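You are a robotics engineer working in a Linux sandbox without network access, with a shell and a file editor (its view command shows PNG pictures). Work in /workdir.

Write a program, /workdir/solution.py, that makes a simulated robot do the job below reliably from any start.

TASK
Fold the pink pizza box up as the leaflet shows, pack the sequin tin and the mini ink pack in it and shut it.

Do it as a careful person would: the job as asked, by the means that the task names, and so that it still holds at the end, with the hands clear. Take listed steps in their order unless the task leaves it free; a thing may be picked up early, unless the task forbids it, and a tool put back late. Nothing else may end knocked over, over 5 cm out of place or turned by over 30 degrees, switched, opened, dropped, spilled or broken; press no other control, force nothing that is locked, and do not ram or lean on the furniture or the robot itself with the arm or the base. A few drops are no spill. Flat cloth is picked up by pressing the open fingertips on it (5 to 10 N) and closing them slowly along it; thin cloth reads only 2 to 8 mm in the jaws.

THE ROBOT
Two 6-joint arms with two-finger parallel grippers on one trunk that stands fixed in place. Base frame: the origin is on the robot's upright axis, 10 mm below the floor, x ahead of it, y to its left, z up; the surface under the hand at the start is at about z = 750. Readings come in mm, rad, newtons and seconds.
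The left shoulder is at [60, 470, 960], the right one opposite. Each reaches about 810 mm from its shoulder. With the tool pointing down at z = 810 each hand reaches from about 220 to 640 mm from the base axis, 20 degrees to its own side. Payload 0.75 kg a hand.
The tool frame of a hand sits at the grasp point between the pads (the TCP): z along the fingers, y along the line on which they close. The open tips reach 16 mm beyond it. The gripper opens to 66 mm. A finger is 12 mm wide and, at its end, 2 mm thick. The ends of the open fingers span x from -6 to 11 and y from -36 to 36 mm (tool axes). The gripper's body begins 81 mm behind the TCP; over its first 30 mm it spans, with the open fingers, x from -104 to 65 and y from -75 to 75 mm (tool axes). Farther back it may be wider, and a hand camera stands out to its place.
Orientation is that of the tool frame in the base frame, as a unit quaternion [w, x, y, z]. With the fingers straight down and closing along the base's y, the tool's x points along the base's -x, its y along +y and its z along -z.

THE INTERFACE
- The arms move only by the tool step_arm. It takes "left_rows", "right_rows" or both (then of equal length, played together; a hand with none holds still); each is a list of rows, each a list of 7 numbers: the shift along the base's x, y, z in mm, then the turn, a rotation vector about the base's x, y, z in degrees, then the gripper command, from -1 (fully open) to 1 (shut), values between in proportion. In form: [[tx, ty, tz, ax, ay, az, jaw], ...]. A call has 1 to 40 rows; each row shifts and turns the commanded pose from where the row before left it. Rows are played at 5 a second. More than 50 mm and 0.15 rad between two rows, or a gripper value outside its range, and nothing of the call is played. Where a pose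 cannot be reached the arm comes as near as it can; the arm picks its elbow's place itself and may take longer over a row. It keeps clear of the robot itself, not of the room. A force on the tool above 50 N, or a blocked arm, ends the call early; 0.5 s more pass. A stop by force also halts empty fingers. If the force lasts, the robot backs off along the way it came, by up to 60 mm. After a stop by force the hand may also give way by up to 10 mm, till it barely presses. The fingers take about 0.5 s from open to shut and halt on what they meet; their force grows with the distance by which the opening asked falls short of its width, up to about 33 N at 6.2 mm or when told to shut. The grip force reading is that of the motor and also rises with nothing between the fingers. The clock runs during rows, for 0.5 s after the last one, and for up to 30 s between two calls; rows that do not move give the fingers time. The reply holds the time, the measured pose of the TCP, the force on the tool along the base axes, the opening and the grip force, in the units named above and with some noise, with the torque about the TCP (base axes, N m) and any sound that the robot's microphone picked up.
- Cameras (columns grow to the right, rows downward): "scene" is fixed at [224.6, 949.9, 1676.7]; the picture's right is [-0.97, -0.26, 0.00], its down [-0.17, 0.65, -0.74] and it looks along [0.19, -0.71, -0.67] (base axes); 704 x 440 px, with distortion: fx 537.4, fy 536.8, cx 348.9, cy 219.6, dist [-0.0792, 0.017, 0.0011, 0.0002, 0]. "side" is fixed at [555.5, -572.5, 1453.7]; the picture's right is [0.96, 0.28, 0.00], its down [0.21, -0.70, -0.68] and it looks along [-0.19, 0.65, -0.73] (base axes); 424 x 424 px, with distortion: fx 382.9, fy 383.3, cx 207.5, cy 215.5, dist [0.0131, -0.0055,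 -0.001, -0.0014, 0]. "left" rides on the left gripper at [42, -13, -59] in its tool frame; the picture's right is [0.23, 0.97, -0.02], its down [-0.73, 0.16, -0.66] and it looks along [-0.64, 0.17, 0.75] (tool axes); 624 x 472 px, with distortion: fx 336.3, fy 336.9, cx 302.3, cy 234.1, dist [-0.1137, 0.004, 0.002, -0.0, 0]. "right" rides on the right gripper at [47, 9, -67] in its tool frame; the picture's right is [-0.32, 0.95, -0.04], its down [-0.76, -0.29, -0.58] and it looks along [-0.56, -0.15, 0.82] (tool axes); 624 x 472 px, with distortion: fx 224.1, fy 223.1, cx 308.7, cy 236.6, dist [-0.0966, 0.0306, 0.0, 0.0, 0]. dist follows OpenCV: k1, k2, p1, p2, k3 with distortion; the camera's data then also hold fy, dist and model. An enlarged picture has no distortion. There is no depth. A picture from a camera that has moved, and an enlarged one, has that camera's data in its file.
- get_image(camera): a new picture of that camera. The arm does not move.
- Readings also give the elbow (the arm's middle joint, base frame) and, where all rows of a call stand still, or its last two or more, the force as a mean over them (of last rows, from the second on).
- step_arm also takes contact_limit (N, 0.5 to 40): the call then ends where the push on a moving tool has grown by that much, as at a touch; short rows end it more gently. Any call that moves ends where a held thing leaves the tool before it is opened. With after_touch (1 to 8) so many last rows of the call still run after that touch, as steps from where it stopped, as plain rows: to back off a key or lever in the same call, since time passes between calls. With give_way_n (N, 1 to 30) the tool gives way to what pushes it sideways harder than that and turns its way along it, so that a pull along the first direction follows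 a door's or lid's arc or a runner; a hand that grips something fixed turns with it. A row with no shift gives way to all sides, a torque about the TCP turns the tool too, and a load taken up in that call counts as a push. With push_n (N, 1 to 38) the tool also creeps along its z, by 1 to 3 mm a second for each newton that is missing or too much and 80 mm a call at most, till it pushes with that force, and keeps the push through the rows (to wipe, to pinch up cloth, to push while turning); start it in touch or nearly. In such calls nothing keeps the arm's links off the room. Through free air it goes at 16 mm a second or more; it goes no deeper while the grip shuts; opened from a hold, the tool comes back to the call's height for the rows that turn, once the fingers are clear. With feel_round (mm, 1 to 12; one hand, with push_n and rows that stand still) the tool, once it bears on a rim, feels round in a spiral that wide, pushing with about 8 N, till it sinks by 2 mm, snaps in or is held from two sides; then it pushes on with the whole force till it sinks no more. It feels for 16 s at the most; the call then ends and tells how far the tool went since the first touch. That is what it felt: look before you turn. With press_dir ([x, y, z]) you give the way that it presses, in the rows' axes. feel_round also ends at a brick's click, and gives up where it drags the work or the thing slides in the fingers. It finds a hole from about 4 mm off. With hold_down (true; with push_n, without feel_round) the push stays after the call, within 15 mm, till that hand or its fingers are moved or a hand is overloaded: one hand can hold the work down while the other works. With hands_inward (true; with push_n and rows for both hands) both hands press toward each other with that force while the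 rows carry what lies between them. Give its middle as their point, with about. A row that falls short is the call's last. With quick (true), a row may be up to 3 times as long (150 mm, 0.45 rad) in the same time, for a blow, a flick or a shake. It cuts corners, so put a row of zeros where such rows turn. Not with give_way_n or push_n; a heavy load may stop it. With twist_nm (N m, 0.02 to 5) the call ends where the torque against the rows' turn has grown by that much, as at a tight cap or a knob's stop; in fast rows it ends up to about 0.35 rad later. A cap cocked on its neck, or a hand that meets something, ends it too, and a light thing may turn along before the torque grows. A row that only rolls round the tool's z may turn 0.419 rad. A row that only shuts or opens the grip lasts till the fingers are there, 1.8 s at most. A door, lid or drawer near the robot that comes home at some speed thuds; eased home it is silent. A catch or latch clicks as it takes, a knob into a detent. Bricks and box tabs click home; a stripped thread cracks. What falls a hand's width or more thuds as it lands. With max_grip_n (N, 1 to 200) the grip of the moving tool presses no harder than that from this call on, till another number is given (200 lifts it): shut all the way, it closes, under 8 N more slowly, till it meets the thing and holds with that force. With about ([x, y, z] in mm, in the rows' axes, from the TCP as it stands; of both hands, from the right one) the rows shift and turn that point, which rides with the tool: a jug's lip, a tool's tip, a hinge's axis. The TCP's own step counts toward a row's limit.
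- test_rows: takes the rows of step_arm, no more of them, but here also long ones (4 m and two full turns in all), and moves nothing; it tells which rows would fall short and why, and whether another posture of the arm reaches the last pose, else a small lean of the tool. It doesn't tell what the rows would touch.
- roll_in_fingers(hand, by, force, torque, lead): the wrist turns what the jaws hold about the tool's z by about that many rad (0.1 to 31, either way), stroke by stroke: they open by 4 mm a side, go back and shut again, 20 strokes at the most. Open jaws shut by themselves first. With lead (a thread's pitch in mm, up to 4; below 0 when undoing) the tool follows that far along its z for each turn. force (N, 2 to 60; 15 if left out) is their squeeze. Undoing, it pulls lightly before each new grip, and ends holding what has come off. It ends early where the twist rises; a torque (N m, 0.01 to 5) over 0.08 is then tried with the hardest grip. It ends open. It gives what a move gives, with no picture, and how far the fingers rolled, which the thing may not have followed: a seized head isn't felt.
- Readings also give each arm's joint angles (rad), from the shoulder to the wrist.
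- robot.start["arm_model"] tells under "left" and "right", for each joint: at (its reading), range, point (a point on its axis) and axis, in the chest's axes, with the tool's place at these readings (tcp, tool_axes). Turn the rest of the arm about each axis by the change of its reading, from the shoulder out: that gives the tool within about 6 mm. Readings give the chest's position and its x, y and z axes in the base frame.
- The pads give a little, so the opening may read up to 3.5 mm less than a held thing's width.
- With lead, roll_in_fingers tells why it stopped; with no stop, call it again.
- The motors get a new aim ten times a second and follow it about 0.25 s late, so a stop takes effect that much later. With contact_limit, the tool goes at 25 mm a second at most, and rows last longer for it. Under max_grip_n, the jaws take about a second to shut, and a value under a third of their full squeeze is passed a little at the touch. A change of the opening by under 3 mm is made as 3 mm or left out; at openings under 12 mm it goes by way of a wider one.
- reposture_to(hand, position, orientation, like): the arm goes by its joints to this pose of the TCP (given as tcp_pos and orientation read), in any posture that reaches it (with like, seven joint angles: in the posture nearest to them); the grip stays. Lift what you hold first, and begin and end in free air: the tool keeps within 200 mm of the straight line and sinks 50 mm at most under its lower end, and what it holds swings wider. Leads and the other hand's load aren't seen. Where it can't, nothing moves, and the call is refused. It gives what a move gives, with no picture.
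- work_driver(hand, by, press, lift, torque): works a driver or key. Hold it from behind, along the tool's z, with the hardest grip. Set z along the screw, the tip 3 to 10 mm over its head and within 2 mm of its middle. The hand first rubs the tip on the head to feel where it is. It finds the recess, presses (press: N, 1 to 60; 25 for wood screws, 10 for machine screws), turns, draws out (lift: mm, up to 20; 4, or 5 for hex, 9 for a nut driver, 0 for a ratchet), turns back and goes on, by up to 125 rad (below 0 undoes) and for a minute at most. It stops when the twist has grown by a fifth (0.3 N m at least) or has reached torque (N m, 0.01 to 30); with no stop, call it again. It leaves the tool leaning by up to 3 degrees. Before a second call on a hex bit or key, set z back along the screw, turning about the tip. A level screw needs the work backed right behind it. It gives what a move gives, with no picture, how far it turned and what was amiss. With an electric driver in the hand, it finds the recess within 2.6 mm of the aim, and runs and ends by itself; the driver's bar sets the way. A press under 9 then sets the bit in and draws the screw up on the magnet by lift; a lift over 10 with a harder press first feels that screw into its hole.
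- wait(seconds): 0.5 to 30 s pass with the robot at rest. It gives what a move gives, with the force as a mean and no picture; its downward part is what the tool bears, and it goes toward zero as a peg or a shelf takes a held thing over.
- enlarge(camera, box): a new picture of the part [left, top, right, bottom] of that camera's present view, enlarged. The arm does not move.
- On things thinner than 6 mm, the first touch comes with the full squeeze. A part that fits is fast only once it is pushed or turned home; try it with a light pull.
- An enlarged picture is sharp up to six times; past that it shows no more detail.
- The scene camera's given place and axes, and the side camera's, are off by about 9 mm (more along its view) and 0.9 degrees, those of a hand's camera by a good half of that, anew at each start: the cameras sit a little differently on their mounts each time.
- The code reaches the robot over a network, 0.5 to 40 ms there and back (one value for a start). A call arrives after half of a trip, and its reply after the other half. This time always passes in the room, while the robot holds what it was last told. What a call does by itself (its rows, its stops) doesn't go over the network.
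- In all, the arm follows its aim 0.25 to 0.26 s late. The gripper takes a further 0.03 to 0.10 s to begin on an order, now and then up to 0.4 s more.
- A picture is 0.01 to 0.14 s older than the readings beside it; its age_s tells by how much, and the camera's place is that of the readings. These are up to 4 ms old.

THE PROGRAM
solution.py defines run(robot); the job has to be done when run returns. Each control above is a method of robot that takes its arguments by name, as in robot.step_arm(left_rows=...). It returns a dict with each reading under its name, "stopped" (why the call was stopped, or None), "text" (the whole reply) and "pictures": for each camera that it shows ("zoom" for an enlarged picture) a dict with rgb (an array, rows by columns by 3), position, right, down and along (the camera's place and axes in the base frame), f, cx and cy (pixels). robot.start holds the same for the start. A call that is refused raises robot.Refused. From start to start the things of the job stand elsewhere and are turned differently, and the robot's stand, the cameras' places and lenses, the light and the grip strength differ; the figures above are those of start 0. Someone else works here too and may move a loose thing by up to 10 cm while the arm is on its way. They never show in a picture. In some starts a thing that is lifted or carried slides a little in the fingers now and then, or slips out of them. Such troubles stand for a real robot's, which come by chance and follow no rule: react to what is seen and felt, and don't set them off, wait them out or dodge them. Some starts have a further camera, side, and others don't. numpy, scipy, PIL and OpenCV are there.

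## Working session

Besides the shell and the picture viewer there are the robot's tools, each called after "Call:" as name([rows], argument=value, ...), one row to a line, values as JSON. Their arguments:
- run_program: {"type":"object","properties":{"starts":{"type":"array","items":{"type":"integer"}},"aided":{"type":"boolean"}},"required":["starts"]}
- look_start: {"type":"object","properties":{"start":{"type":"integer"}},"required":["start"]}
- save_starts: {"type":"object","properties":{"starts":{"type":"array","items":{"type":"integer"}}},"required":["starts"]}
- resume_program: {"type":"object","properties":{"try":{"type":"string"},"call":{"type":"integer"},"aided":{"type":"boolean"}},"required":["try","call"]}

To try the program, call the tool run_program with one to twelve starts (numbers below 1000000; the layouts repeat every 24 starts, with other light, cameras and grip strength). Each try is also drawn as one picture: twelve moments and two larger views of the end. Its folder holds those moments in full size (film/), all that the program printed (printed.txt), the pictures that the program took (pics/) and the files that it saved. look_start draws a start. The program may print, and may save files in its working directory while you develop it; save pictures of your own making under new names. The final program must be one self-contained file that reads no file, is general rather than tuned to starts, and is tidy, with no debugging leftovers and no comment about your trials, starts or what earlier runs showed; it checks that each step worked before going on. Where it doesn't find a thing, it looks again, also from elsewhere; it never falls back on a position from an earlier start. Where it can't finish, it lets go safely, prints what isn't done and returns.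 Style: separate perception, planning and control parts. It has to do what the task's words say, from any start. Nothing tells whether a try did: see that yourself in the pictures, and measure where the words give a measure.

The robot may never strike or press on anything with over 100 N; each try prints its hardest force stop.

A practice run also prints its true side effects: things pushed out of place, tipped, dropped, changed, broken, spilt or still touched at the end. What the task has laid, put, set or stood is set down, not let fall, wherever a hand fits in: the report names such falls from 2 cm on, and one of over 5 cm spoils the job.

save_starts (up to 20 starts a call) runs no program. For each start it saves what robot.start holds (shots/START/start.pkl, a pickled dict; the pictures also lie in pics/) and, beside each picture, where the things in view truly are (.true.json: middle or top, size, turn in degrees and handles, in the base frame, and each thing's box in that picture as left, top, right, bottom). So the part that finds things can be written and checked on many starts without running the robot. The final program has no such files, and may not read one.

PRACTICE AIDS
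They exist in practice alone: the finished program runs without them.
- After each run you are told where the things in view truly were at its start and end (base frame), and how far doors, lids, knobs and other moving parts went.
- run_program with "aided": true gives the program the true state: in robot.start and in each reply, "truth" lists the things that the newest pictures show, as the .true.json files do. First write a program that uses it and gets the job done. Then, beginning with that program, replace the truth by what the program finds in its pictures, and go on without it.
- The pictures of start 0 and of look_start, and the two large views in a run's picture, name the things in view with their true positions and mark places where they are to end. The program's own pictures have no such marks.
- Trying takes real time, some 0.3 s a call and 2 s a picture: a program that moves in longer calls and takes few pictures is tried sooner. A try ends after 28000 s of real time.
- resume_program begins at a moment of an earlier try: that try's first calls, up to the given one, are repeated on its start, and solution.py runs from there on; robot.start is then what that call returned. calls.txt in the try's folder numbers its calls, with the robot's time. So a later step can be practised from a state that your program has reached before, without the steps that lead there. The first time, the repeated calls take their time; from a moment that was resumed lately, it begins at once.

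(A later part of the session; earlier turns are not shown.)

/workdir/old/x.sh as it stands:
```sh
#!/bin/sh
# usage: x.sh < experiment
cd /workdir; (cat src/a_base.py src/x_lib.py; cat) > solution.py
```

```bash
cd /workdir && ls && wc -l src/*.py dev/hooks.py dev/lib.py solution.py && cat dev/x.sh
```

```text
dev
old
pics
runs
shots
solution.py
src
src_056
src_058
start0
   283 src/a_geometry.py
   622 src/b_perception.py
   248 src/c_control.py
   566 src/d_planning.py
   444 src/e_job.py
    58 dev/hooks.py
    43 dev/lib.py
  2259 solution.py
  4523 total
#!/bin/sh
# usage: x.sh < experiment   (builds a dev solution.py)
cd /workdir; (cat src/?_*.py | grep -v '^from [a-z]_[a-z]* import'; cat dev/hooks.py dev/lib.py; cat) > solution.py
```

```bash
cd /workdir && cat src/e_job.py
```

```text
from d_planning import *
# ======================================================================================
# The job: look, plan, move, check
# ======================================================================================

SIDE_WALLS = ('right side', 'left side')
EARS = ('right front ear', 'left front ear', 'right back ear', 'left back ear')
FRONT = ('front wall', 'wall top', 'inner wall')
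LATCHED = FRONT + SIDE_WALLS + EARS[:2]
CLAMPED = {**dict.fromkeys(LATCHED, 90), 'wall top': 55, 'inner wall': 125}
HOLD_SECONDS = 12
ITEM_GRIP = 8


class Job:
    def __init__(self, robot):
        self.rig = Rig(robot)
        self.eyes = Eyes(robot, self.rig)
        self.card = Springback()
        self.box = self.space = None
        self.loose, self.expected, self.slips = set(), {}, 0

    # ---- Looking ----

    def go_look(self, hand, target, turned, height):
        T = viewpoint(self.rig.arms[hand], self.eyes.wide[hand].seat, target, turned, height)
        self.rig.travel(hand, T, self.clear_height, OPEN)
        self.rig.pause(hand)

    def survey(self):
        """Finds the flat blank, calibrates arms and cameras on it, and maps the table."""
        rig, eyes = self.rig, self.eyes
        for hand in SHOULDER:
            rig.anchor(hand)
            self.withdraw(hand)
        for first_aim in SURVEY_AIMS:
            survey = Survey()
            for hand in SHOULDER:
                for *turned, height in SURVEY[hand]:
                    aim = apply(survey.blank.frame, 50 * Y)[:2] if survey.blank else first_aim
                    self.go_look(hand, np.r_[aim, TABLE_GUESS], attitude(*turned), height)
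                    survey.add(eyes.view(hand))
                self.withdraw(hand)
            for camera in eyes.fixed if survey.blank else ():
                survey.add(eyes.close_up(camera, survey.blank.all_corners()))
            if survey.settle():
                break
        else:
            raise Trouble('the flat box was not found')
        eyes.calibration, eyes.pink_levels = survey.calibration, survey.pink_levels()
        rig.adopt(survey.calibration)
        self.box, self.space = survey.blank, Workspace(rig.arms, Table(survey))
        self.find_items(ITEMS, self.space.table.board.top)
        self.withdraw(RIGHT)

    def find_items(self, items, near):
        """Looks for things with the right hand's camera, first near a point and then all round."""
        views = []
        for *turned, height, reach in ITEM_SEARCH:
            self.go_look(RIGHT, near, attitude(*turned), height)
            views.append(self.eyes.close_up(RIGHT, near[None], reach))
            if len(views) > 1:
                found = {item: item.find(views, self.eyes.calibration, self.space.table) for item in items}
                if all(found.values()):
                    return self.space.things.update(found)
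                views.append(self.eyes.view('scene'))
        raise Trouble(' and '.join(f'the {item.name}' for item in items if not found[item]) + ' could not be found')

    def look(self):
        """Sees where the box is and how it is folded, from elsewhere too if it shows badly."""
        expected, self.expected, best, before = self.expected, {}, (self.box, 0), self.box
        self.loose |= {*expected} & {*HINGES}
        for *turned, height in BOX_SEARCH:
            self.box = best[0].but({key: expected[key] for key in expected if key not in HINGES and not best[1]})
            corners = self.box.all_corners()
            self.go_look(LEFT, (corners.min(0) + corners.max(0)) / 2, attitude(*turned), height)
            seen = self.eyes.tracker((LEFT, RIGHT, 'scene'), corners, height / 5).track(best[0], expected, self.loose)
            best = max(best, seen, key=lambda guess: guess[1])
            if best[1] > 0.55:
                break
        self.box, self.share = best
        self.space.move_packed(self.box.frame @ inv(before.frame))
        if best[1] < 0.3:
            raise Trouble('the box could not be made out')

    def sight(self, hand):
        """Checks that the box is still in place. Gives the small motion to where this hand's camera sees it."""
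        self.rig.pause(hand)
        tracker = self.eyes.tracker((hand, 'scene'), self.box.all_corners(), 90)
        seen = tracker.relocate(self.box)
        if np.abs(seen.corners('base') - self.box.corners('base')).max() > 16:
            raise Trouble('the box has been moved')
        del tracker.sights[1:]
        seen = tracker.refine(seen, {'x': 1, 'y': 1, 'yaw': 0.3}, (4, 2))
        return seen.frame @ inv(self.box.frame)

    # ---- Moving ----

    @property
    def clear_height(self):
        return max(self.box.top, self.box['z'] + 40) + 25 if self.box else TABLE_GUESS + 80

    def make_room(self, steps_for):
        """Moves the box, if need be, to where these steps can be done; gives the steps for it there."""
        for enough in (5, 2, -1, -4):
            move = self.space.plan_room(self.box, steps_for(self.box), enough)
            if not move:
                break
            goal, plan = move
            if self.space.under_board(self.box):
                self.rig.move(RIGHT, *self.begin(board_step(self.space.table.board))[0])
            else:
                self.withdraw(RIGHT)
            self.rig.move(LEFT, *self.begin((LEFT, [plan]))[0])
            self.withdraw(RIGHT)
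            self.expected = {key: goal[key] for key in ('x', 'y', 'yaw')}
            self.look()
        return steps_for(self.box)

    def choose(self, step):
        plan, margin = self.space.choose(*step)
        if margin < -12:
            raise Trouble(f'the {step[0]} hand has no room for its work')
        return plan

    def begin(self, step):
        """Goes to the start of a step, aims by sight from there, and gives the plan's other parts."""
        hand, plan = step[0], self.choose(step)
        self.rig.hover(hand, plan[0][0].T, self.clear_height, plan[0][0].jaw)
        (start,), *parts = displaced(plan, self.sight(hand))
        self.rig.descend(hand, start.T)
        self.rig.trim(hand)
        return parts

    def withdraw(self, hand):
        if np.linalg.norm(difference(self.rig.target(hand), PARKED[hand])[0]) > 1:
            self.rig.travel(hand, PARKED[hand], self.clear_height, OPEN)

    def recover(self):
        """After a stop: lets go and gets the hands clear."""
        for hand in SHOULDER:
            if self.rig.where(hand)[2, 3] < self.clear_height + 80:
                self.rig.let_go(hand)
            self.rig.anchor(hand)
        self.withdraw(RIGHT)

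    def until(self, done, action, failure, tries=4):
        """Acts and looks until the pictures show that it has worked. Both are told the number of the attempt."""
        for attempt in range(tries):
            if done(attempt):
                return
            try:
                action(attempt)
            except Trouble as trouble:
                print('Trying again:', trouble)
                self.recover()
            self.look()
        if not done(tries):
            raise Trouble(failure)

    def crease(self, step, name, rest):
        """Takes hold, bends, keeps the bend till the card has set, and lets go."""
        hand, (*bend, back) = step[0], self.begin(step)
        self.expected[name] = rest
        self.rig.move(hand, *chain(*bend))
        self.rig.wait(HOLD_SECONDS)
        show(self.rig, hand, 'crease ' + name)
        self.rig.move(hand, *back)

    def pry(self, name):
        rig = self.rig
        touch, *parts = self.begin(prying_step(self.box, name, self.slips))
        self.expected[name] = self.box[name]
        rig.move(LEFT, *touch)
        miss = rig.miss(LEFT) * [1, 1, 0]
        pinch, lift, lift_on, leave, away = displaced(parts, shift(*miss), -miss @ self.box.hinge(name)[:3, 0])
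        rig.move(LEFT, *pinch)
        show(rig, LEFT, 'pinch', self.box.hinge(name))
        rig.move(LEFT, *lift)
        show(rig, LEFT, 'half', self.box.hinge(name))
        if rig.squeeze(LEFT) > 1:
            self.expected[name] = self.card.rest(42)
            rig.move(LEFT, *lift_on)
            rig.wait(HOLD_SECONDS)
            show(rig, LEFT, 'peak', self.box.hinge(name))
            rig.move(LEFT, *leave)
        else:
            self.slips += 1
        rig.move(LEFT, *away)

    # ---- The leaflet's steps ----

    def fold_side_walls(self):
        def merit(name):
            return self.space.rate_places(self.box, side_wall_steps(self.box, name, self.card))[2].max()

        for name in sorted(SIDE_WALLS, key=merit, reverse=True):
            self.fold_side_wall(name)

    def fold_side_wall(self, name):
        peaks = []

        def fold(_):
            angle = self.box[name]
            if peaks:
                self.card.learn(peaks[-1], angle)
            step = self.make_room(lambda box: side_wall_steps(box, name, self.card))[0]
            if self.box[name] < LEAST_FOR_FORK:
                return self.pry(name)
            peak = wall_peak(self.box[name], self.card)
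            self.crease(step, name, self.card.rest(peak))
            peaks.append(peak)

        self.until(lambda _: self.box[name] > 87 - 5 * len(peaks) > 55, fold, f'the {name} does not stay up', 9)
        self.card.learn(peaks[-1], self.box[name])

    def fold_ears(self):
        self.make_room(lambda box: [holding_step(box)] + [ear_step(box, name, 147, 88) for name in EARS])
        for name in EARS:
            self.fold_ear(name)
        self.withdraw(RIGHT)

    def fold_ear(self, name):
        peaks = []

        def fold(attempt):
            peak = min(self.card.peak(88), 150 + 3 * attempt)
            if self.box[name] > 88:
                peak = 2 * 88 - peak
            hold, ear = self.make_room(lambda box: [holding_step(box), ear_step(box, name, peak, 88)])
            if self.rig.target(RIGHT)[2, 3] > self.box['z'] + 20:
                self.rig.move(RIGHT, *self.begin(hold)[0])
            self.crease(ear, name, 88)
            peaks.append(peak)

        def done(attempt):
            if peaks:
                self.card.learn(peaks.pop(), self.box[name])
            return abs(self.box[name] - 89) < 4 + 3 * attempt

        self.until(done, fold, f'the {name} does not stay folded')

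    def raise_front_wall(self):
        def lift(_):
            if sum(self.box[name] for name in FRONT) < LEAST_FOR_FORK:
                self.make_room(lambda box: [prying_step(box, 'inner wall')])
                return self.pry('inner wall')
            hold, draw_up = self.make_room(raising_steps)
            self.rig.move(LEFT, *self.begin(hold)[0])
            self.crease(draw_up, 'front wall', self.card.rest(63))
            self.expected['inner wall'] = 7
            self.withdraw(RIGHT)

        self.until(lambda _: self.box['front wall'] > 22, lift, 'the front wall does not come up', 10)

    def roll_inner_wall(self):
        rig, clicks = self.rig, self.rig.clicks

        def roll(_):
            steadying, rolling, _ = self.make_room(rolling_steps)
            hold, off = self.begin(steadying)
            rig.move(LEFT, *hold)
            self.box = self.box.but({'right side': 90})
            before, (sweep, up, over, down, clamp, leave) = self.box, self.begin(rolling)
            self.loose |= {*FRONT}
            self.expected = {'front wall': 50, 'inner wall': 65, 'right side': 82}
            rig.move(RIGHT, *sweep)
            show(rig, RIGHT, 'swept')
            rig.follow(RIGHT, up + over)
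            for _ in range(3):
                show(rig, RIGHT, 'over')
                if rig.miss(RIGHT)[2] < 13:
                    break
                rig.relax(RIGHT)
                rig.move(RIGHT, *over[::-1])
                rig.follow(RIGHT, displaced([over], shift(*-3 * self.box.frame[:3, 1]))[0])
            rig.follow(RIGHT, down)
            rig.relax(RIGHT)
            show(rig, RIGHT, 'rolled')
            rig.move(RIGHT, *clamp)
            rig.move(LEFT, *off)
            show(rig, RIGHT, 'clamped')
            try:
                if 3 < rig.width(RIGHT) < 10 and rig.miss(RIGHT)[2] < 10:
                    self.latch(difference(plan_rolling(self.box, 0)[-2][-1].T, rig.where(RIGHT))[0])
            finally:
                self.box = self.box.but({name: 90 if rig.clicks > clicks else before[name] for name in LATCHED})
                self.expected = {'front wall': 90} if rig.clicks > clicks else self.expected
            rig.move(RIGHT, *leave)
            self.withdraw(RIGHT)

        self.until(lambda _: rig.clicks > clicks and abs(self.box['front wall'] - 90) < 8, roll,
                   'the inner wall does not click into its slots')
        self.box = self.box.but(dict.fromkeys(LATCHED, 90))
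        self.loose -= {*LATCHED}

    def latch(self, drift):
        """Presses the clamped wall down till both of its tabs have clicked."""
        rig, clicks = self.rig, self.rig.clicks
        self.box = self.box.but({'x': self.box['x'] + drift[0], 'y': self.box['y'] + drift[1], **CLAMPED})
        (ready,), near, _, leave = plan_latching(self.box)
        rig.travel(LEFT, ready.T, self.clear_height, SHUT)
        for aside in (0, 0, 3, -3, 1.5):
            if rig.clicks >= clicks + 2:
                break
            rig.move(LEFT, *near)
            press = displaced(plan_latching(self.box, aside), self.sight(LEFT))[2]
            rig.trim(LEFT)
            try:
                for way in press:
                    if rig.clicks < clicks + 2 and rig.where(LEFT)[2, 3] > way.T[2, 3] - 12:
                        rig.move(LEFT, way, way)
                        show(rig, LEFT, 'press %d' % way.push)
            except Trouble:
                rig.anchor(LEFT)
        rig.move(LEFT, *leave)

    def fold_back_wall(self):
        def fold(_):
            self.crease(self.make_room(lambda box: [tipping_step(box)])[0], 'back wall', self.card.rest(70))

        self.until(lambda _: self.box['back wall'] > 22, fold, 'the back wall does not stay up')
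        self.loose |= {'lid', 'lid flap'}

    def fold_lid(self):
        for side in ('right', 'left'):
            self.fold_wing(side)

        def fold_flap(_):
            self.crease(self.make_room(lambda box: [flap_step(box, 94, 53)])[0], 'lid flap', 53)

        self.until(lambda _: self.box['lid flap'] > 38, fold_flap, 'the lid flap does not stay folded')

    def fold_wing(self, side):
        name = side + ' lid wing'

        def fold(attempt):
            peak = min(self.card.peak(96), 157) + 3 * attempt
            pinning, folding = self.make_room(lambda box: [pinning_step(box), wing_step(box, side, peak, 90)])
            pin, unpin = self.begin(pinning)
            self.rig.move(RIGHT, *pin)
            self.crease(folding, name, 92)
            self.rig.move(RIGHT, *unpin)
            self.withdraw(RIGHT)

        self.until(lambda attempt: self.box[name] > 91 - 1.5 * attempt, fold, f'the {name} does not stay folded')

    def pack(self, item):
        rig, things = self.rig, self.space.things

        def put_in(_):
            self.make_room(lambda box: [setting_step(box, TIN.shape.size, SLOTS[TIN])] + closing_steps(box))
            self.withdraw(LEFT)
            self.look_closely(item)
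            (ready, down, carry, over), (_, set_down, leave) = self.space.plan_packing(item, self.box)
            rig.travel(RIGHT, ready[0].T, 0, ready[0].jaw)
            rig.move(RIGHT, *down)
            rig.grip(RIGHT, SHUT, max_grip_n=ITEM_GRIP)
            try:
                for ways in (carry[:1], carry[1:], over, set_down):
                    show(rig, RIGHT, 'carry')
                    if not self.holds(item):
                        raise Trouble(f'the {item.name} is not in the fingers')
                    if ways is over:
                        self.sight(RIGHT)
                    rig.move(RIGHT, *ways, carrying=ways is not set_down)
            except Trouble:
                if self.holds(item):
                    rig.travel(RIGHT, down[0].T, over[0].T[2, 3], SHUT)
                raise
            show(rig, RIGHT, 'set')
            rig.grip(RIGHT, leave[0].jaw, max_grip_n=200)
            rig.move(RIGHT, *leave)
            things[item] = Block(self.box.frame @ shift(SLOTS[item], 0, 18), things[item].size)

        def done(_):
            self.find_items([item], things[item].top)
            return lies_in(things[item], self.box)

        self.until(done, put_in, f'the {item.name} is not in the box', 5)
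        self.space.packed.append(item)

    def look_closely(self, item):
        """Finds a thing anew from just above it, in the posture in which it will be taken."""
        (ready,), *_ = self.space.plan_packing(item, self.box)[0]
        self.rig.travel(RIGHT, ready.T, self.clear_height, OPEN)
        self.rig.pause(RIGHT)
        self.rig.trim(RIGHT)
        view = self.eyes.close_up(RIGHT, self.space.things[item].top[None], 70)
        seen = item.find_again(view, self.eyes.calibration.camera(view), self.space.things[item])
        print('   seen', f1(item.last), seen and seen.top - self.space.things[item].top)
        if not seen:
            raise Trouble(f'the {item.name} has been moved')
        self.space.things[item] = seen

    def holds(self, item):
        return -10 < self.rig.width(RIGHT) - self.space.things[item].size[1] < 7

    def shut(self):
        rig = self.rig

        def close(attempt):
            pinning, closing, tucking = self.make_room(lambda box: closing_steps(box, 112 + 3 * attempt))
            pin, unpin = self.begin(pinning)
            rig.move(RIGHT, *pin)
            over, down, home, leave = self.begin(closing)
            self.expected = {'back wall': 89, 'lid': 91, 'lid flap': 88}
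            rig.move(LEFT, *over)
            show(rig, LEFT, 'over')
            ready, push, tuck, back = self.choose(tucking)
            rig.move(RIGHT, *unpin, *ready, *push)
            show(rig, RIGHT, 'pushed')
            rig.move_both(down, tuck)
            show(rig, RIGHT, 'down')
            rig.move(RIGHT, *back)
            rig.move(LEFT, *home)
            rig.wait(HOLD_SECONDS)
            show(rig, LEFT, 'home')
            rig.move(LEFT, *leave)
            self.withdraw(RIGHT)

        self.until(lambda _: self.box['back wall'] + self.box['lid'] > 172, close, 'the lid does not stay shut')


def run(robot):
    job = Job(robot)
    stages = [('find the box and the things', job.survey),
              ('fold the side walls up', job.fold_side_walls),
              ('fold the ears in', job.fold_ears),
              ('raise the front wall', job.raise_front_wall),
              ('roll the inner wall into its slots', job.roll_inner_wall),
              ('fold the back wall', job.fold_back_wall),
              ('fold the wings and the flap of the lid', job.fold_lid),
              ('pack the sequin tin', lambda: job.pack(TIN)),
              ('pack the mini ink pack', lambda: job.pack(INK_PACK)),
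              ('shut the box', job.shut)]
    for number, (_, stage) in enumerate(stages):
        try:
            stage()
        except (Trouble, robot.Refused) as trouble:
            print(f'Stopped: {trouble}. Not done: ' + '; '.join(name for name, _ in stages[number:]) + '.')
            job.recover()
            return
    print('The box is folded, packed and shut.')
```

```bash
cd /workdir && df -h . /tmp && du -sh runs && cat dev/hooks.py dev/lib.py && ls runs | tail -30
```

```text
Filesystem      Size  Used Avail Use% Mounted on
/dev/vda        252G  7.9G   74G  10% /
/dev/vda        252G  7.9G   74G  10% /
6.3G	runs

# ---------------- dev hooks (never part of the final program)
import pickle, glob, time, sys, traceback, builtins
np.set_printoptions(precision=1, suppress=True, linewidth=220)
RESUME = None; STOP = 99; FIX = False; LOUD = False
def print(*a):
    with open('dev.txt', 'a') as f: builtins.print(*a, file=f)
    if LOUD: builtins.print(*a)
def f0(a): return ' '.join('%.0f' % x for x in np.ravel(a))
def f1(a): return ' '.join('%.1f' % x for x in np.ravel(a))
def ab(n): return ''.join(w[0] for w in n.split()).upper()
class Tap:
    def __init__(s, robot):
        s._r = robot; s.start = robot.start; s.Refused = robot.Refused; s.log = [('start', {}, robot.start)]; s.n0 = 0; s.T = {}; s.upd(robot.start); s.notes = []
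    def upd(s, r):
        for t in r.get('truth', []): s.T[t['name'].replace('pink pizza box ', '')] = t
    @property
    def n(s): return s.n0 + len(s.log) - 1
    def __getattr__(s, n):
        def f(**k):
            r = getattr(s._r, n)(**k); s.log.append((n, k, r)); s.upd(r)
            for key in r:
                if not key.startswith(('left_', 'right_', 'chest', 'time', 'text', 'stopped', 'truth', 'pictures', 'taken', 'stops')) and 'allow a turn' not in key and n != 'enlarge': print(s.n, key, r[key])
            return r
        return f
TAP = None
def true_box(z):
    b = TAP.T['pink pizza box']
    return Box({'x': b['centre'][0], 'y': b['centre'][1], 'z': z, 'yaw': b['yaw'], **{n: TAP.T[n]['now'] for n in HINGES if n in TAP.T}})
LAST = {}
def truth_line():
    if 'pink pizza box' not in TAP.T: return ''
    b = TAP.T['pink pizza box']; new = {n: TAP.T[n]['now'] for n in HINGES if n in TAP.T and abs(TAP.T[n]['now'] - LAST.get(n, 0)) > 2.5}; LAST.update(new)
    return 'B ' + f0([*b['centre'][:2], b['yaw']]) + (' t%d' % b['tilt'] if b['tilt'] else '') + ' ' + ' '.join(f"{ab(n)}{a:.0f}" for n, a in new.items())
def show(rig, h, tag='', B=np.eye(4)):
    M, C = rig.where(h), rig.target(h)
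    print(TAP.n, tag, 'e', f0(B[:3, :3].T @ (M[:3, 3] - C[:3, 3])), 'F%.0f' % np.linalg.norm(rig.reply[h + '_force']), 'w%.1f/%.0f' % (rig.width(h), rig.squeeze(h)), truth_line())
class _P(pickle.Pickler):
    def persistent_id(s, o):
        for n in ('TAP', 'TIN', 'INK_PACK'):
            if o is globals()[n]: return n
        if isinstance(o, type) and globals().get(o.__name__) is o and o.__module__ == __name__: return o.__name__
class _U(pickle.Unpickler):
    def persistent_load(s, p): return globals()[p]
def save(state, tag=''):
    for v in state[0].eyes.wide.values(): v.logs = v.pink = v.light = v.robot = v.rgb = None
    with open(f'state{TAP.n}.pkl', 'wb') as f: _P(f).dump((state, TAP.T))
    print('[%d %s]' % (TAP.n, tag))
def load():
    state, T = _U(open(glob.glob(f'/workdir/runs/{RESUME[0]}/state{RESUME[1]}.pkl')[0], 'rb')).load()
    TAP.n0 = RESUME[1]; TAP.T = {**T, **TAP.T}
    return state
def run(robot):
    global TAP
    TAP = Tap(robot)
    try: main(TAP)
    except Exception: print(traceback.format_exc()); builtins.print(traceback.format_exc()[-200:])
    finally: pickle.dump(TAP.log, open('log.pkl', 'wb')); _P(open('notes.pkl', 'wb')).dump(TAP.notes)
def truth_mapped(job):
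    t = true_box(job.box['z']); T = job.fix @ t.frame
    return t.but({'x': T[0, 3], 'y': T[1, 3], 'yaw': bearing(T[:3, 0])})
_look, _find, _room = Job.look, Job.find_items, Workspace.plan_room
def dev_look(job):
    before, expected, n0, t0 = job.box, dict(job.expected), len(TAP.log), time.process_time()
    try: _look(job)
    except Trouble as e: print('LOOKFAIL', e)
    if 'pink pizza box' not in TAP.T: return
    t = truth_mapped(job); d = {k: wrap(job.box[k] - t[k]) for k in ('x', 'y', 'yaw', *HINGES)}
    TAP.notes.append(('look', n0, len(TAP.log), before.values, expected, set(job.loose), t.values, job.eyes.calibration.errors, job.eyes.pink_levels))
    if t['wall top'] > 75: d['wall top'] = d['inner wall'] = 0
    if t['lid'] > 85: d.update(dict.fromkeys(hanging_on(['lid'])[1:], 0))
    bad = max(abs(d['x']), abs(d['y'])) > 5 or max(abs(d[n]) for n in HINGES) > 12
    print(TAP.n, ' look q%.2f %.0fs' % (job.share, time.process_time() - t0), truth_line(), '| err', ' '.join('%s%+.0f' % (ab(k) if k in HINGES else k, v) for k, v in d.items() if abs(v) > (4 if k in HINGES else 2)), 'BAD' * bool(bad))
    if bad and FIX: job.box = t
def dev_find(job, items, near):
    _find(job, items, near)
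    if not hasattr(job, 'fix') and 'pink pizza box' in TAP.T: job.fix = shift(*(job.box.frame[:3, 3] - TAP.T['pink pizza box']['centre']))
    for it in items:
        b, t = job.space.things[it], TAP.T.get(it.name)
        if t: print(TAP.n, ' item', ab(it.name), np.round(it.last, 2).tolist(), 'err', f1(b.top - job.fix[:3, 3] - [*t['centre'][:2], t['foot_top_z'][1]]), 'w%.1f' % (b.size[1] - t['size'][1]), 'in box', f0(apply(inv(job.box.frame), b.top)))
def dev_room(space, box, steps, enough):
    m = _room(space, box, steps, enough)
    if m: print('  move to', f0([m[0][k] for k in ('x', 'y', 'yaw')]))
    else:
        ms = [space.box_margins(box, np.eye(4)[None])[0]] + [space.choose(*st)[1] for st in steps]
        if min(ms) < 5: print('  margins', f0(ms))
    return m
Job.look, Job.find_items, Workspace.plan_room = dev_look, dev_find, dev_room
def snap(job, cam='scene', r=90, at=(0, 0, 30)):
    job.eyes.close_up(cam, apply(job.box.frame, [at]), r)
STAGES = ['survey', 'fold_side_walls', 'fold_ears', 'raise_front_wall', 'roll_inner_wall', 'fold_back_wall', 'fold_lid', 'pack TIN', 'pack INK_PACK', 'shut']
def after(job, i): pass
def main(robot):
    job, first = load() if RESUME else (Job(robot), 0)
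    for i in range(first, min(len(STAGES), STOP + 1)):
        name, *args = STAGES[i].split()
        try: getattr(job, name)(*[globals()[a] for a in args])
        except Trouble as e:
            print('FAILED', name, e); builtins.print('FAILED', name, e); return
        after(job, i); save((job, i + 1), STAGES[i] + ' done')
    builtins.print('DONE')
047_start0
048_start0
049_start0
050_start0
051_start0
052_start0
053_start0
054_start12
054_start2
054_start7
055_start0
055_start12
055_start5
055_start7
056_start1
056_start13
056_start2
056_start3
056_start4
056_start6
056_start7
056_start8
058_start1
058_start10
058_start13
058_start18
058_start2
058_start4
058_start8
058_start9
```

```bash
cd /workdir && cat src/c_control.py
```

```text
from a_geometry import *
# ======================================================================================
# Control
# ======================================================================================

OPEN, SHUT = 66, 0
PUSH_STEP = 8.5
JOINT_STIFFNESS = np.array([150, 210, 220, 50, 60, 20.])


class Trouble(Exception):
    """A step could not be done as planned."""


class Way:
    """A waypoint: the hand's pose, its opening, and a downward push at `at` along the tool's y."""

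    def __init__(self, T, jaw=None, push=0, at=0, speed=25, spin=6):
        self.T, self.jaw, self.push, self.at, self.speed, self.spin = T, jaw, push, at, speed, spin


class Arm:
    """Turns true poses into rows that make up for the arm's zero errors, sag and friction."""

    def __init__(self, hand):
        self.hand = hand
        self.zero_error, self.footing = np.zeros(6), np.eye(4)
        self.jaw, self.push = OPEN, 0
        self.trim, self.behind = np.zeros((2, 6))
        self.command = self.aim = self.heading = self.torque = None

    def restart(self, command, joints):
        self.command, self.aim, self.push = command, joints, 0
        self.heading, self.torque, self.trim, self.behind = np.zeros((4, 6))

    def pose_at(self, joints):
        return self.footing @ forward(self.hand, joints + self.zero_error)

    @property
    def target(self):
        return self.pose_at(self.aim)

    def joints_at(self, T):
        """The joint readings at which the hand truly has these poses."""
        return inverse(self.hand, inv(self.footing) @ T) - self.zero_error

    def solve(self, T):
        q = self.joints_at(T)
        return q if np.all((q > JOINT_LOW) & (q < JOINT_HIGH)) else None

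    def above(self, T, height):
        """The pose raised to this height, and drawn in as far as the arm's reach needs."""
        raised = shift(z=max(0, height - T[2, 3])) @ T
        inward = unit((SHOULDER[self.hand] - T[:3, 3]) * [1, 1, 0])
        poses = (shift(*inward * way) @ raised for way in range(0, 100, 5))
        return next((T for T in poses if self.solve(T) is not None), raised)

    def command_before(self, rows):
        T = self.command
        for row in rows[::-1]:
            T = pose(exp(-np.radians(row[3:6])) @ T[:3, :3], T[:3, 3] - row[:3])
        return T

    def rows_to_joints(self, q, push=0, at=0):
        T, points, axes = arm_chain(self.hand, q)
        torque = np.cross(axes, apply(T, at * Y) - points) @ (-push * Z) / 1000
        change = q - self.aim + self.behind + (torque - self.torque) / JOINT_STIFFNESS
        self.heading = np.clip(self.heading + change / np.radians(0.06), -1, 1)
        self.aim, self.torque, self.push = q, torque, push
        g = gravity_torques(self.hand, q)
        friction = np.radians([0.18, 0.41 + 0.115 * abs(g[1] - torque[1]), 0.5, 0.17, 0.28, 0.19])
        sag = np.radians([0, 0.17 + 0.18 * g[1], 0.42, 0.8 * g[3], 0.4 * g[4] - 0.06, 0])
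        lead = self.trim - sag + friction * self.heading + torque / JOINT_STIFFNESS
        command = forward(self.hand, q + lead) @ inv(TCP_TO_TIP)
        step, rotation = difference(self.command, command)
        self.command = command
        n = int(max(np.linalg.norm(step) / 49, np.linalg.norm(rotation) / 0.148)) + 1
        return [[*map(float, np.r_[step, np.degrees(rotation)] / n), float(1 - 2 * self.jaw / OPEN)]] * n

    def rows_along(self, ways):
        """Rows for straight moves through the waypoints, in which the push changes gently."""
        here, push, plan = self.target, self.push, []
        for way in ways:
            step, rotation = difference(here, way.T)
            n = int(max(np.linalg.norm(step) / way.speed, np.degrees(np.linalg.norm(rotation)) / way.spin,
                        abs(way.push - push) / PUSH_STEP)) + 1
            for t in np.arange(1, n + 1) / n:
                q = self.solve(pose(exp(rotation * t) @ here[:3, :3], here[:3, 3] + step * t))
                if q is None or np.abs(q - (plan[-1][0] if plan else self.aim)).max() > 1:
                    raise Trouble(f'the {self.hand} arm cannot reach {np.round(way.T[:3, 3])}')
                push += np.clip(way.push - push, -PUSH_STEP, PUSH_STEP)
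                plan.append((q, push, way))
            here = way.T
        rows = []
        for q, push, way in plan:
            self.jaw = self.jaw if way.jaw is None else way.jaw
            rows += self.rows_to_joints(q, push, way.at)
        return rows

    def rows_swinging(self, T):
        """Rows for a straight move in free air in which the wrist's joints turn evenly."""
        start, end, here = self.aim, self.solve(T), self.target
        if end is None:
            raise Trouble(f'the {self.hand} arm cannot reach {np.round(T[:3, 3])}')
        step = T[:3, 3] - here[:3, 3]
        n = int(max(np.linalg.norm(step) / 28, np.abs(end - start).max() / 0.12)) + 1
        rows = []
        for t in np.arange(1, n + 1) / n:
            even = start + (end - start) * t
            q = self.solve(pose(self.pose_at(even)[:3, :3], here[:3, 3] + step * t))
            rows += self.rows_to_joints(even if q is None or np.abs(q - even).max() > 0.6 else q)
        return rows


def padded(rows):
    """The hands' rows at equal length: the hand that is done first holds still."""
    count = max(map(len, rows.values()))
    return {hand: r + [[0.] * 6 + r[-1][6:]] * (count - len(r)) for hand, r in rows.items()}


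class Rig:
    """The robot's two arms."""

    def __init__(self, robot):
        self.robot, self.reply = robot, robot.start
        self.arms = {hand: Arm(hand) for hand in SHOULDER}
        self.clicks = 0

    def joints(self, hand):
        return read_joints(self.reply, hand)

    def where(self, hand):
        return self.arms[hand].pose_at(self.joints(hand))

    def target(self, hand):
        return self.arms[hand].target

    def miss(self, hand):
        """How far the hand is from its target."""
        return difference(self.target(hand), self.where(hand))[0]

    def width(self, hand):
        return self.reply[hand + '_grip_width']

    def squeeze(self, hand):
        return self.reply[hand + '_grip_force']

    def adopt(self, calibration):
        for hand, arm in self.arms.items():
            arm.zero_error, arm.footing = calibration.zero_error(hand), calibration.footing(hand)

    def order(self, hand, T):
        """Gives the arm an absolute command, from which rows can be reckoned."""
        x, y, z, w = Rotation.from_matrix(T[:3, :3]).as_quat().tolist()
        self.reply = self.robot.reposture_to(hand=hand, position=T[:3, 3].tolist(), orientation=[w, x, y, z],
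                                             like=self.reply[hand + '_joint angles'])

    def anchor(self, hand):
        T = shift(z=15) @ read_tcp(self.reply, hand)
        self.order(hand, T)
        self.arms[hand].restart(T, self.joints(hand))

    def play(self, rows, carrying=False, **options):
        """Plays rows of one or both hands.

        Card that is being folded may lose touch with a finger, which stops the call. The rows then go on.
        """
        rows, done = padded(rows), 0
        while done < max(map(len, rows.values())):
            self.reply = self.robot.step_arm(**{hand + '_rows': r[done:done + 40] for hand, r in rows.items()}, **options)
            self.clicks += str(self.reply.get('heard')).count('click')
            fault = self.reply['stopped'] or next((key for key in self.reply if 'out of reach' in key), None)
            lost = fault and not carrying and re.search(r'row (\d+).*left the tool', fault)
            done += int(lost.group(1)) if lost else 40
            for hand, arm in self.arms.items():
                if hand in rows and lost:
                    print('LOST', TAP.n, fault)
                    self.order(hand, arm.command_before(rows[hand][done:]))
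                elif hand in rows and fault:
                    arm.restart(read_tcp(self.reply, hand), self.joints(hand))
            if fault and not lost:
                raise Trouble(fault)

    def move(self, hand, *ways, **options):
        self.play({hand: self.arms[hand].rows_along(ways)}, **options)

    def hover(self, hand, T, height, jaw):
        """Goes up to at least this height and over to above the pose."""
        arm = self.arms[hand]
        if arm.target[2, 3] < height - 1:
            self.move(hand, Way(arm.above(arm.target, height)))
        arm.jaw = jaw
        self.play({hand: arm.rows_swinging(arm.above(T, height))})

    def descend(self, hand, T):
        drop = self.target(hand)[2, 3] - T[2, 3]
        if drop > 0.5:
            self.move(hand, *(Way(shift(z=min(z, drop)) @ T) for z in (50, 12)), Way(T, speed=6))

    def travel(self, hand, T, height, jaw):
        self.hover(hand, T, height, jaw)
        self.descend(hand, T)

    def grip(self, hand, jaw, **options):
        self.arms[hand].jaw = jaw
        self.play({hand: [[0.] * 6 + [float(1 - 2 * jaw / OPEN)]] * 2}, **options)

    def pause(self, hand):
        self.grip(hand, self.arms[hand].jaw)

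    def let_go(self, hand):
        """After a stop: opens, and backs out along the fingers and upward."""
        arm = self.arms[hand]
        with suppress(Trouble):
            self.move(hand, Way(shift(z=2) @ arm.target))
        with suppress(Trouble):
            self.grip(hand, min(OPEN, max(arm.jaw, self.width(hand) + 18)), max_grip_n=200)
        with suppress(Trouble):
            self.move(hand, Way(arm.above(arm.target @ shift(z=-40), arm.target[2, 3] + 60), speed=10))

    def wait(self, seconds):
        self.reply = self.robot.wait(seconds=seconds)

    def trim(self, hand):
        """In free air: learns by how much the joints miss their aim."""
        arm = self.arms[hand]
        arm.trim = np.clip(arm.trim + 0.8 * (arm.aim - self.joints(hand)), -0.01, 0.01)

    def follow(self, hand, ways, force=6):
        """Goes from waypoint to waypoint, and makes up for the give of the arm up to about this force."""
        arm = self.arms[hand]
        limit = force * np.array([0.6, 0.6, 0.4, 0.2, 0.2, 0.03]) / JOINT_STIFFNESS
        for way in ways:
            self.move(hand, way)
            arm.behind = arm.aim - self.joints(hand)
            arm.trim = np.clip(arm.trim + 0.6 * arm.behind, -limit, limit)
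        arm.behind = np.zeros(6)

    def relax(self, hand):
        self.arms[hand].trim = np.zeros(6)

    def move_both(self, left, right):
        """Both hands pass their waypoints in step."""
        rows = {LEFT: [], RIGHT: []}
        for ways in zip(left, right):
            for hand, part in padded({h: self.arms[h].rows_along([way]) for h, way in zip(rows, ways)}).items():
                rows[hand] += part
        self.play(rows)
```

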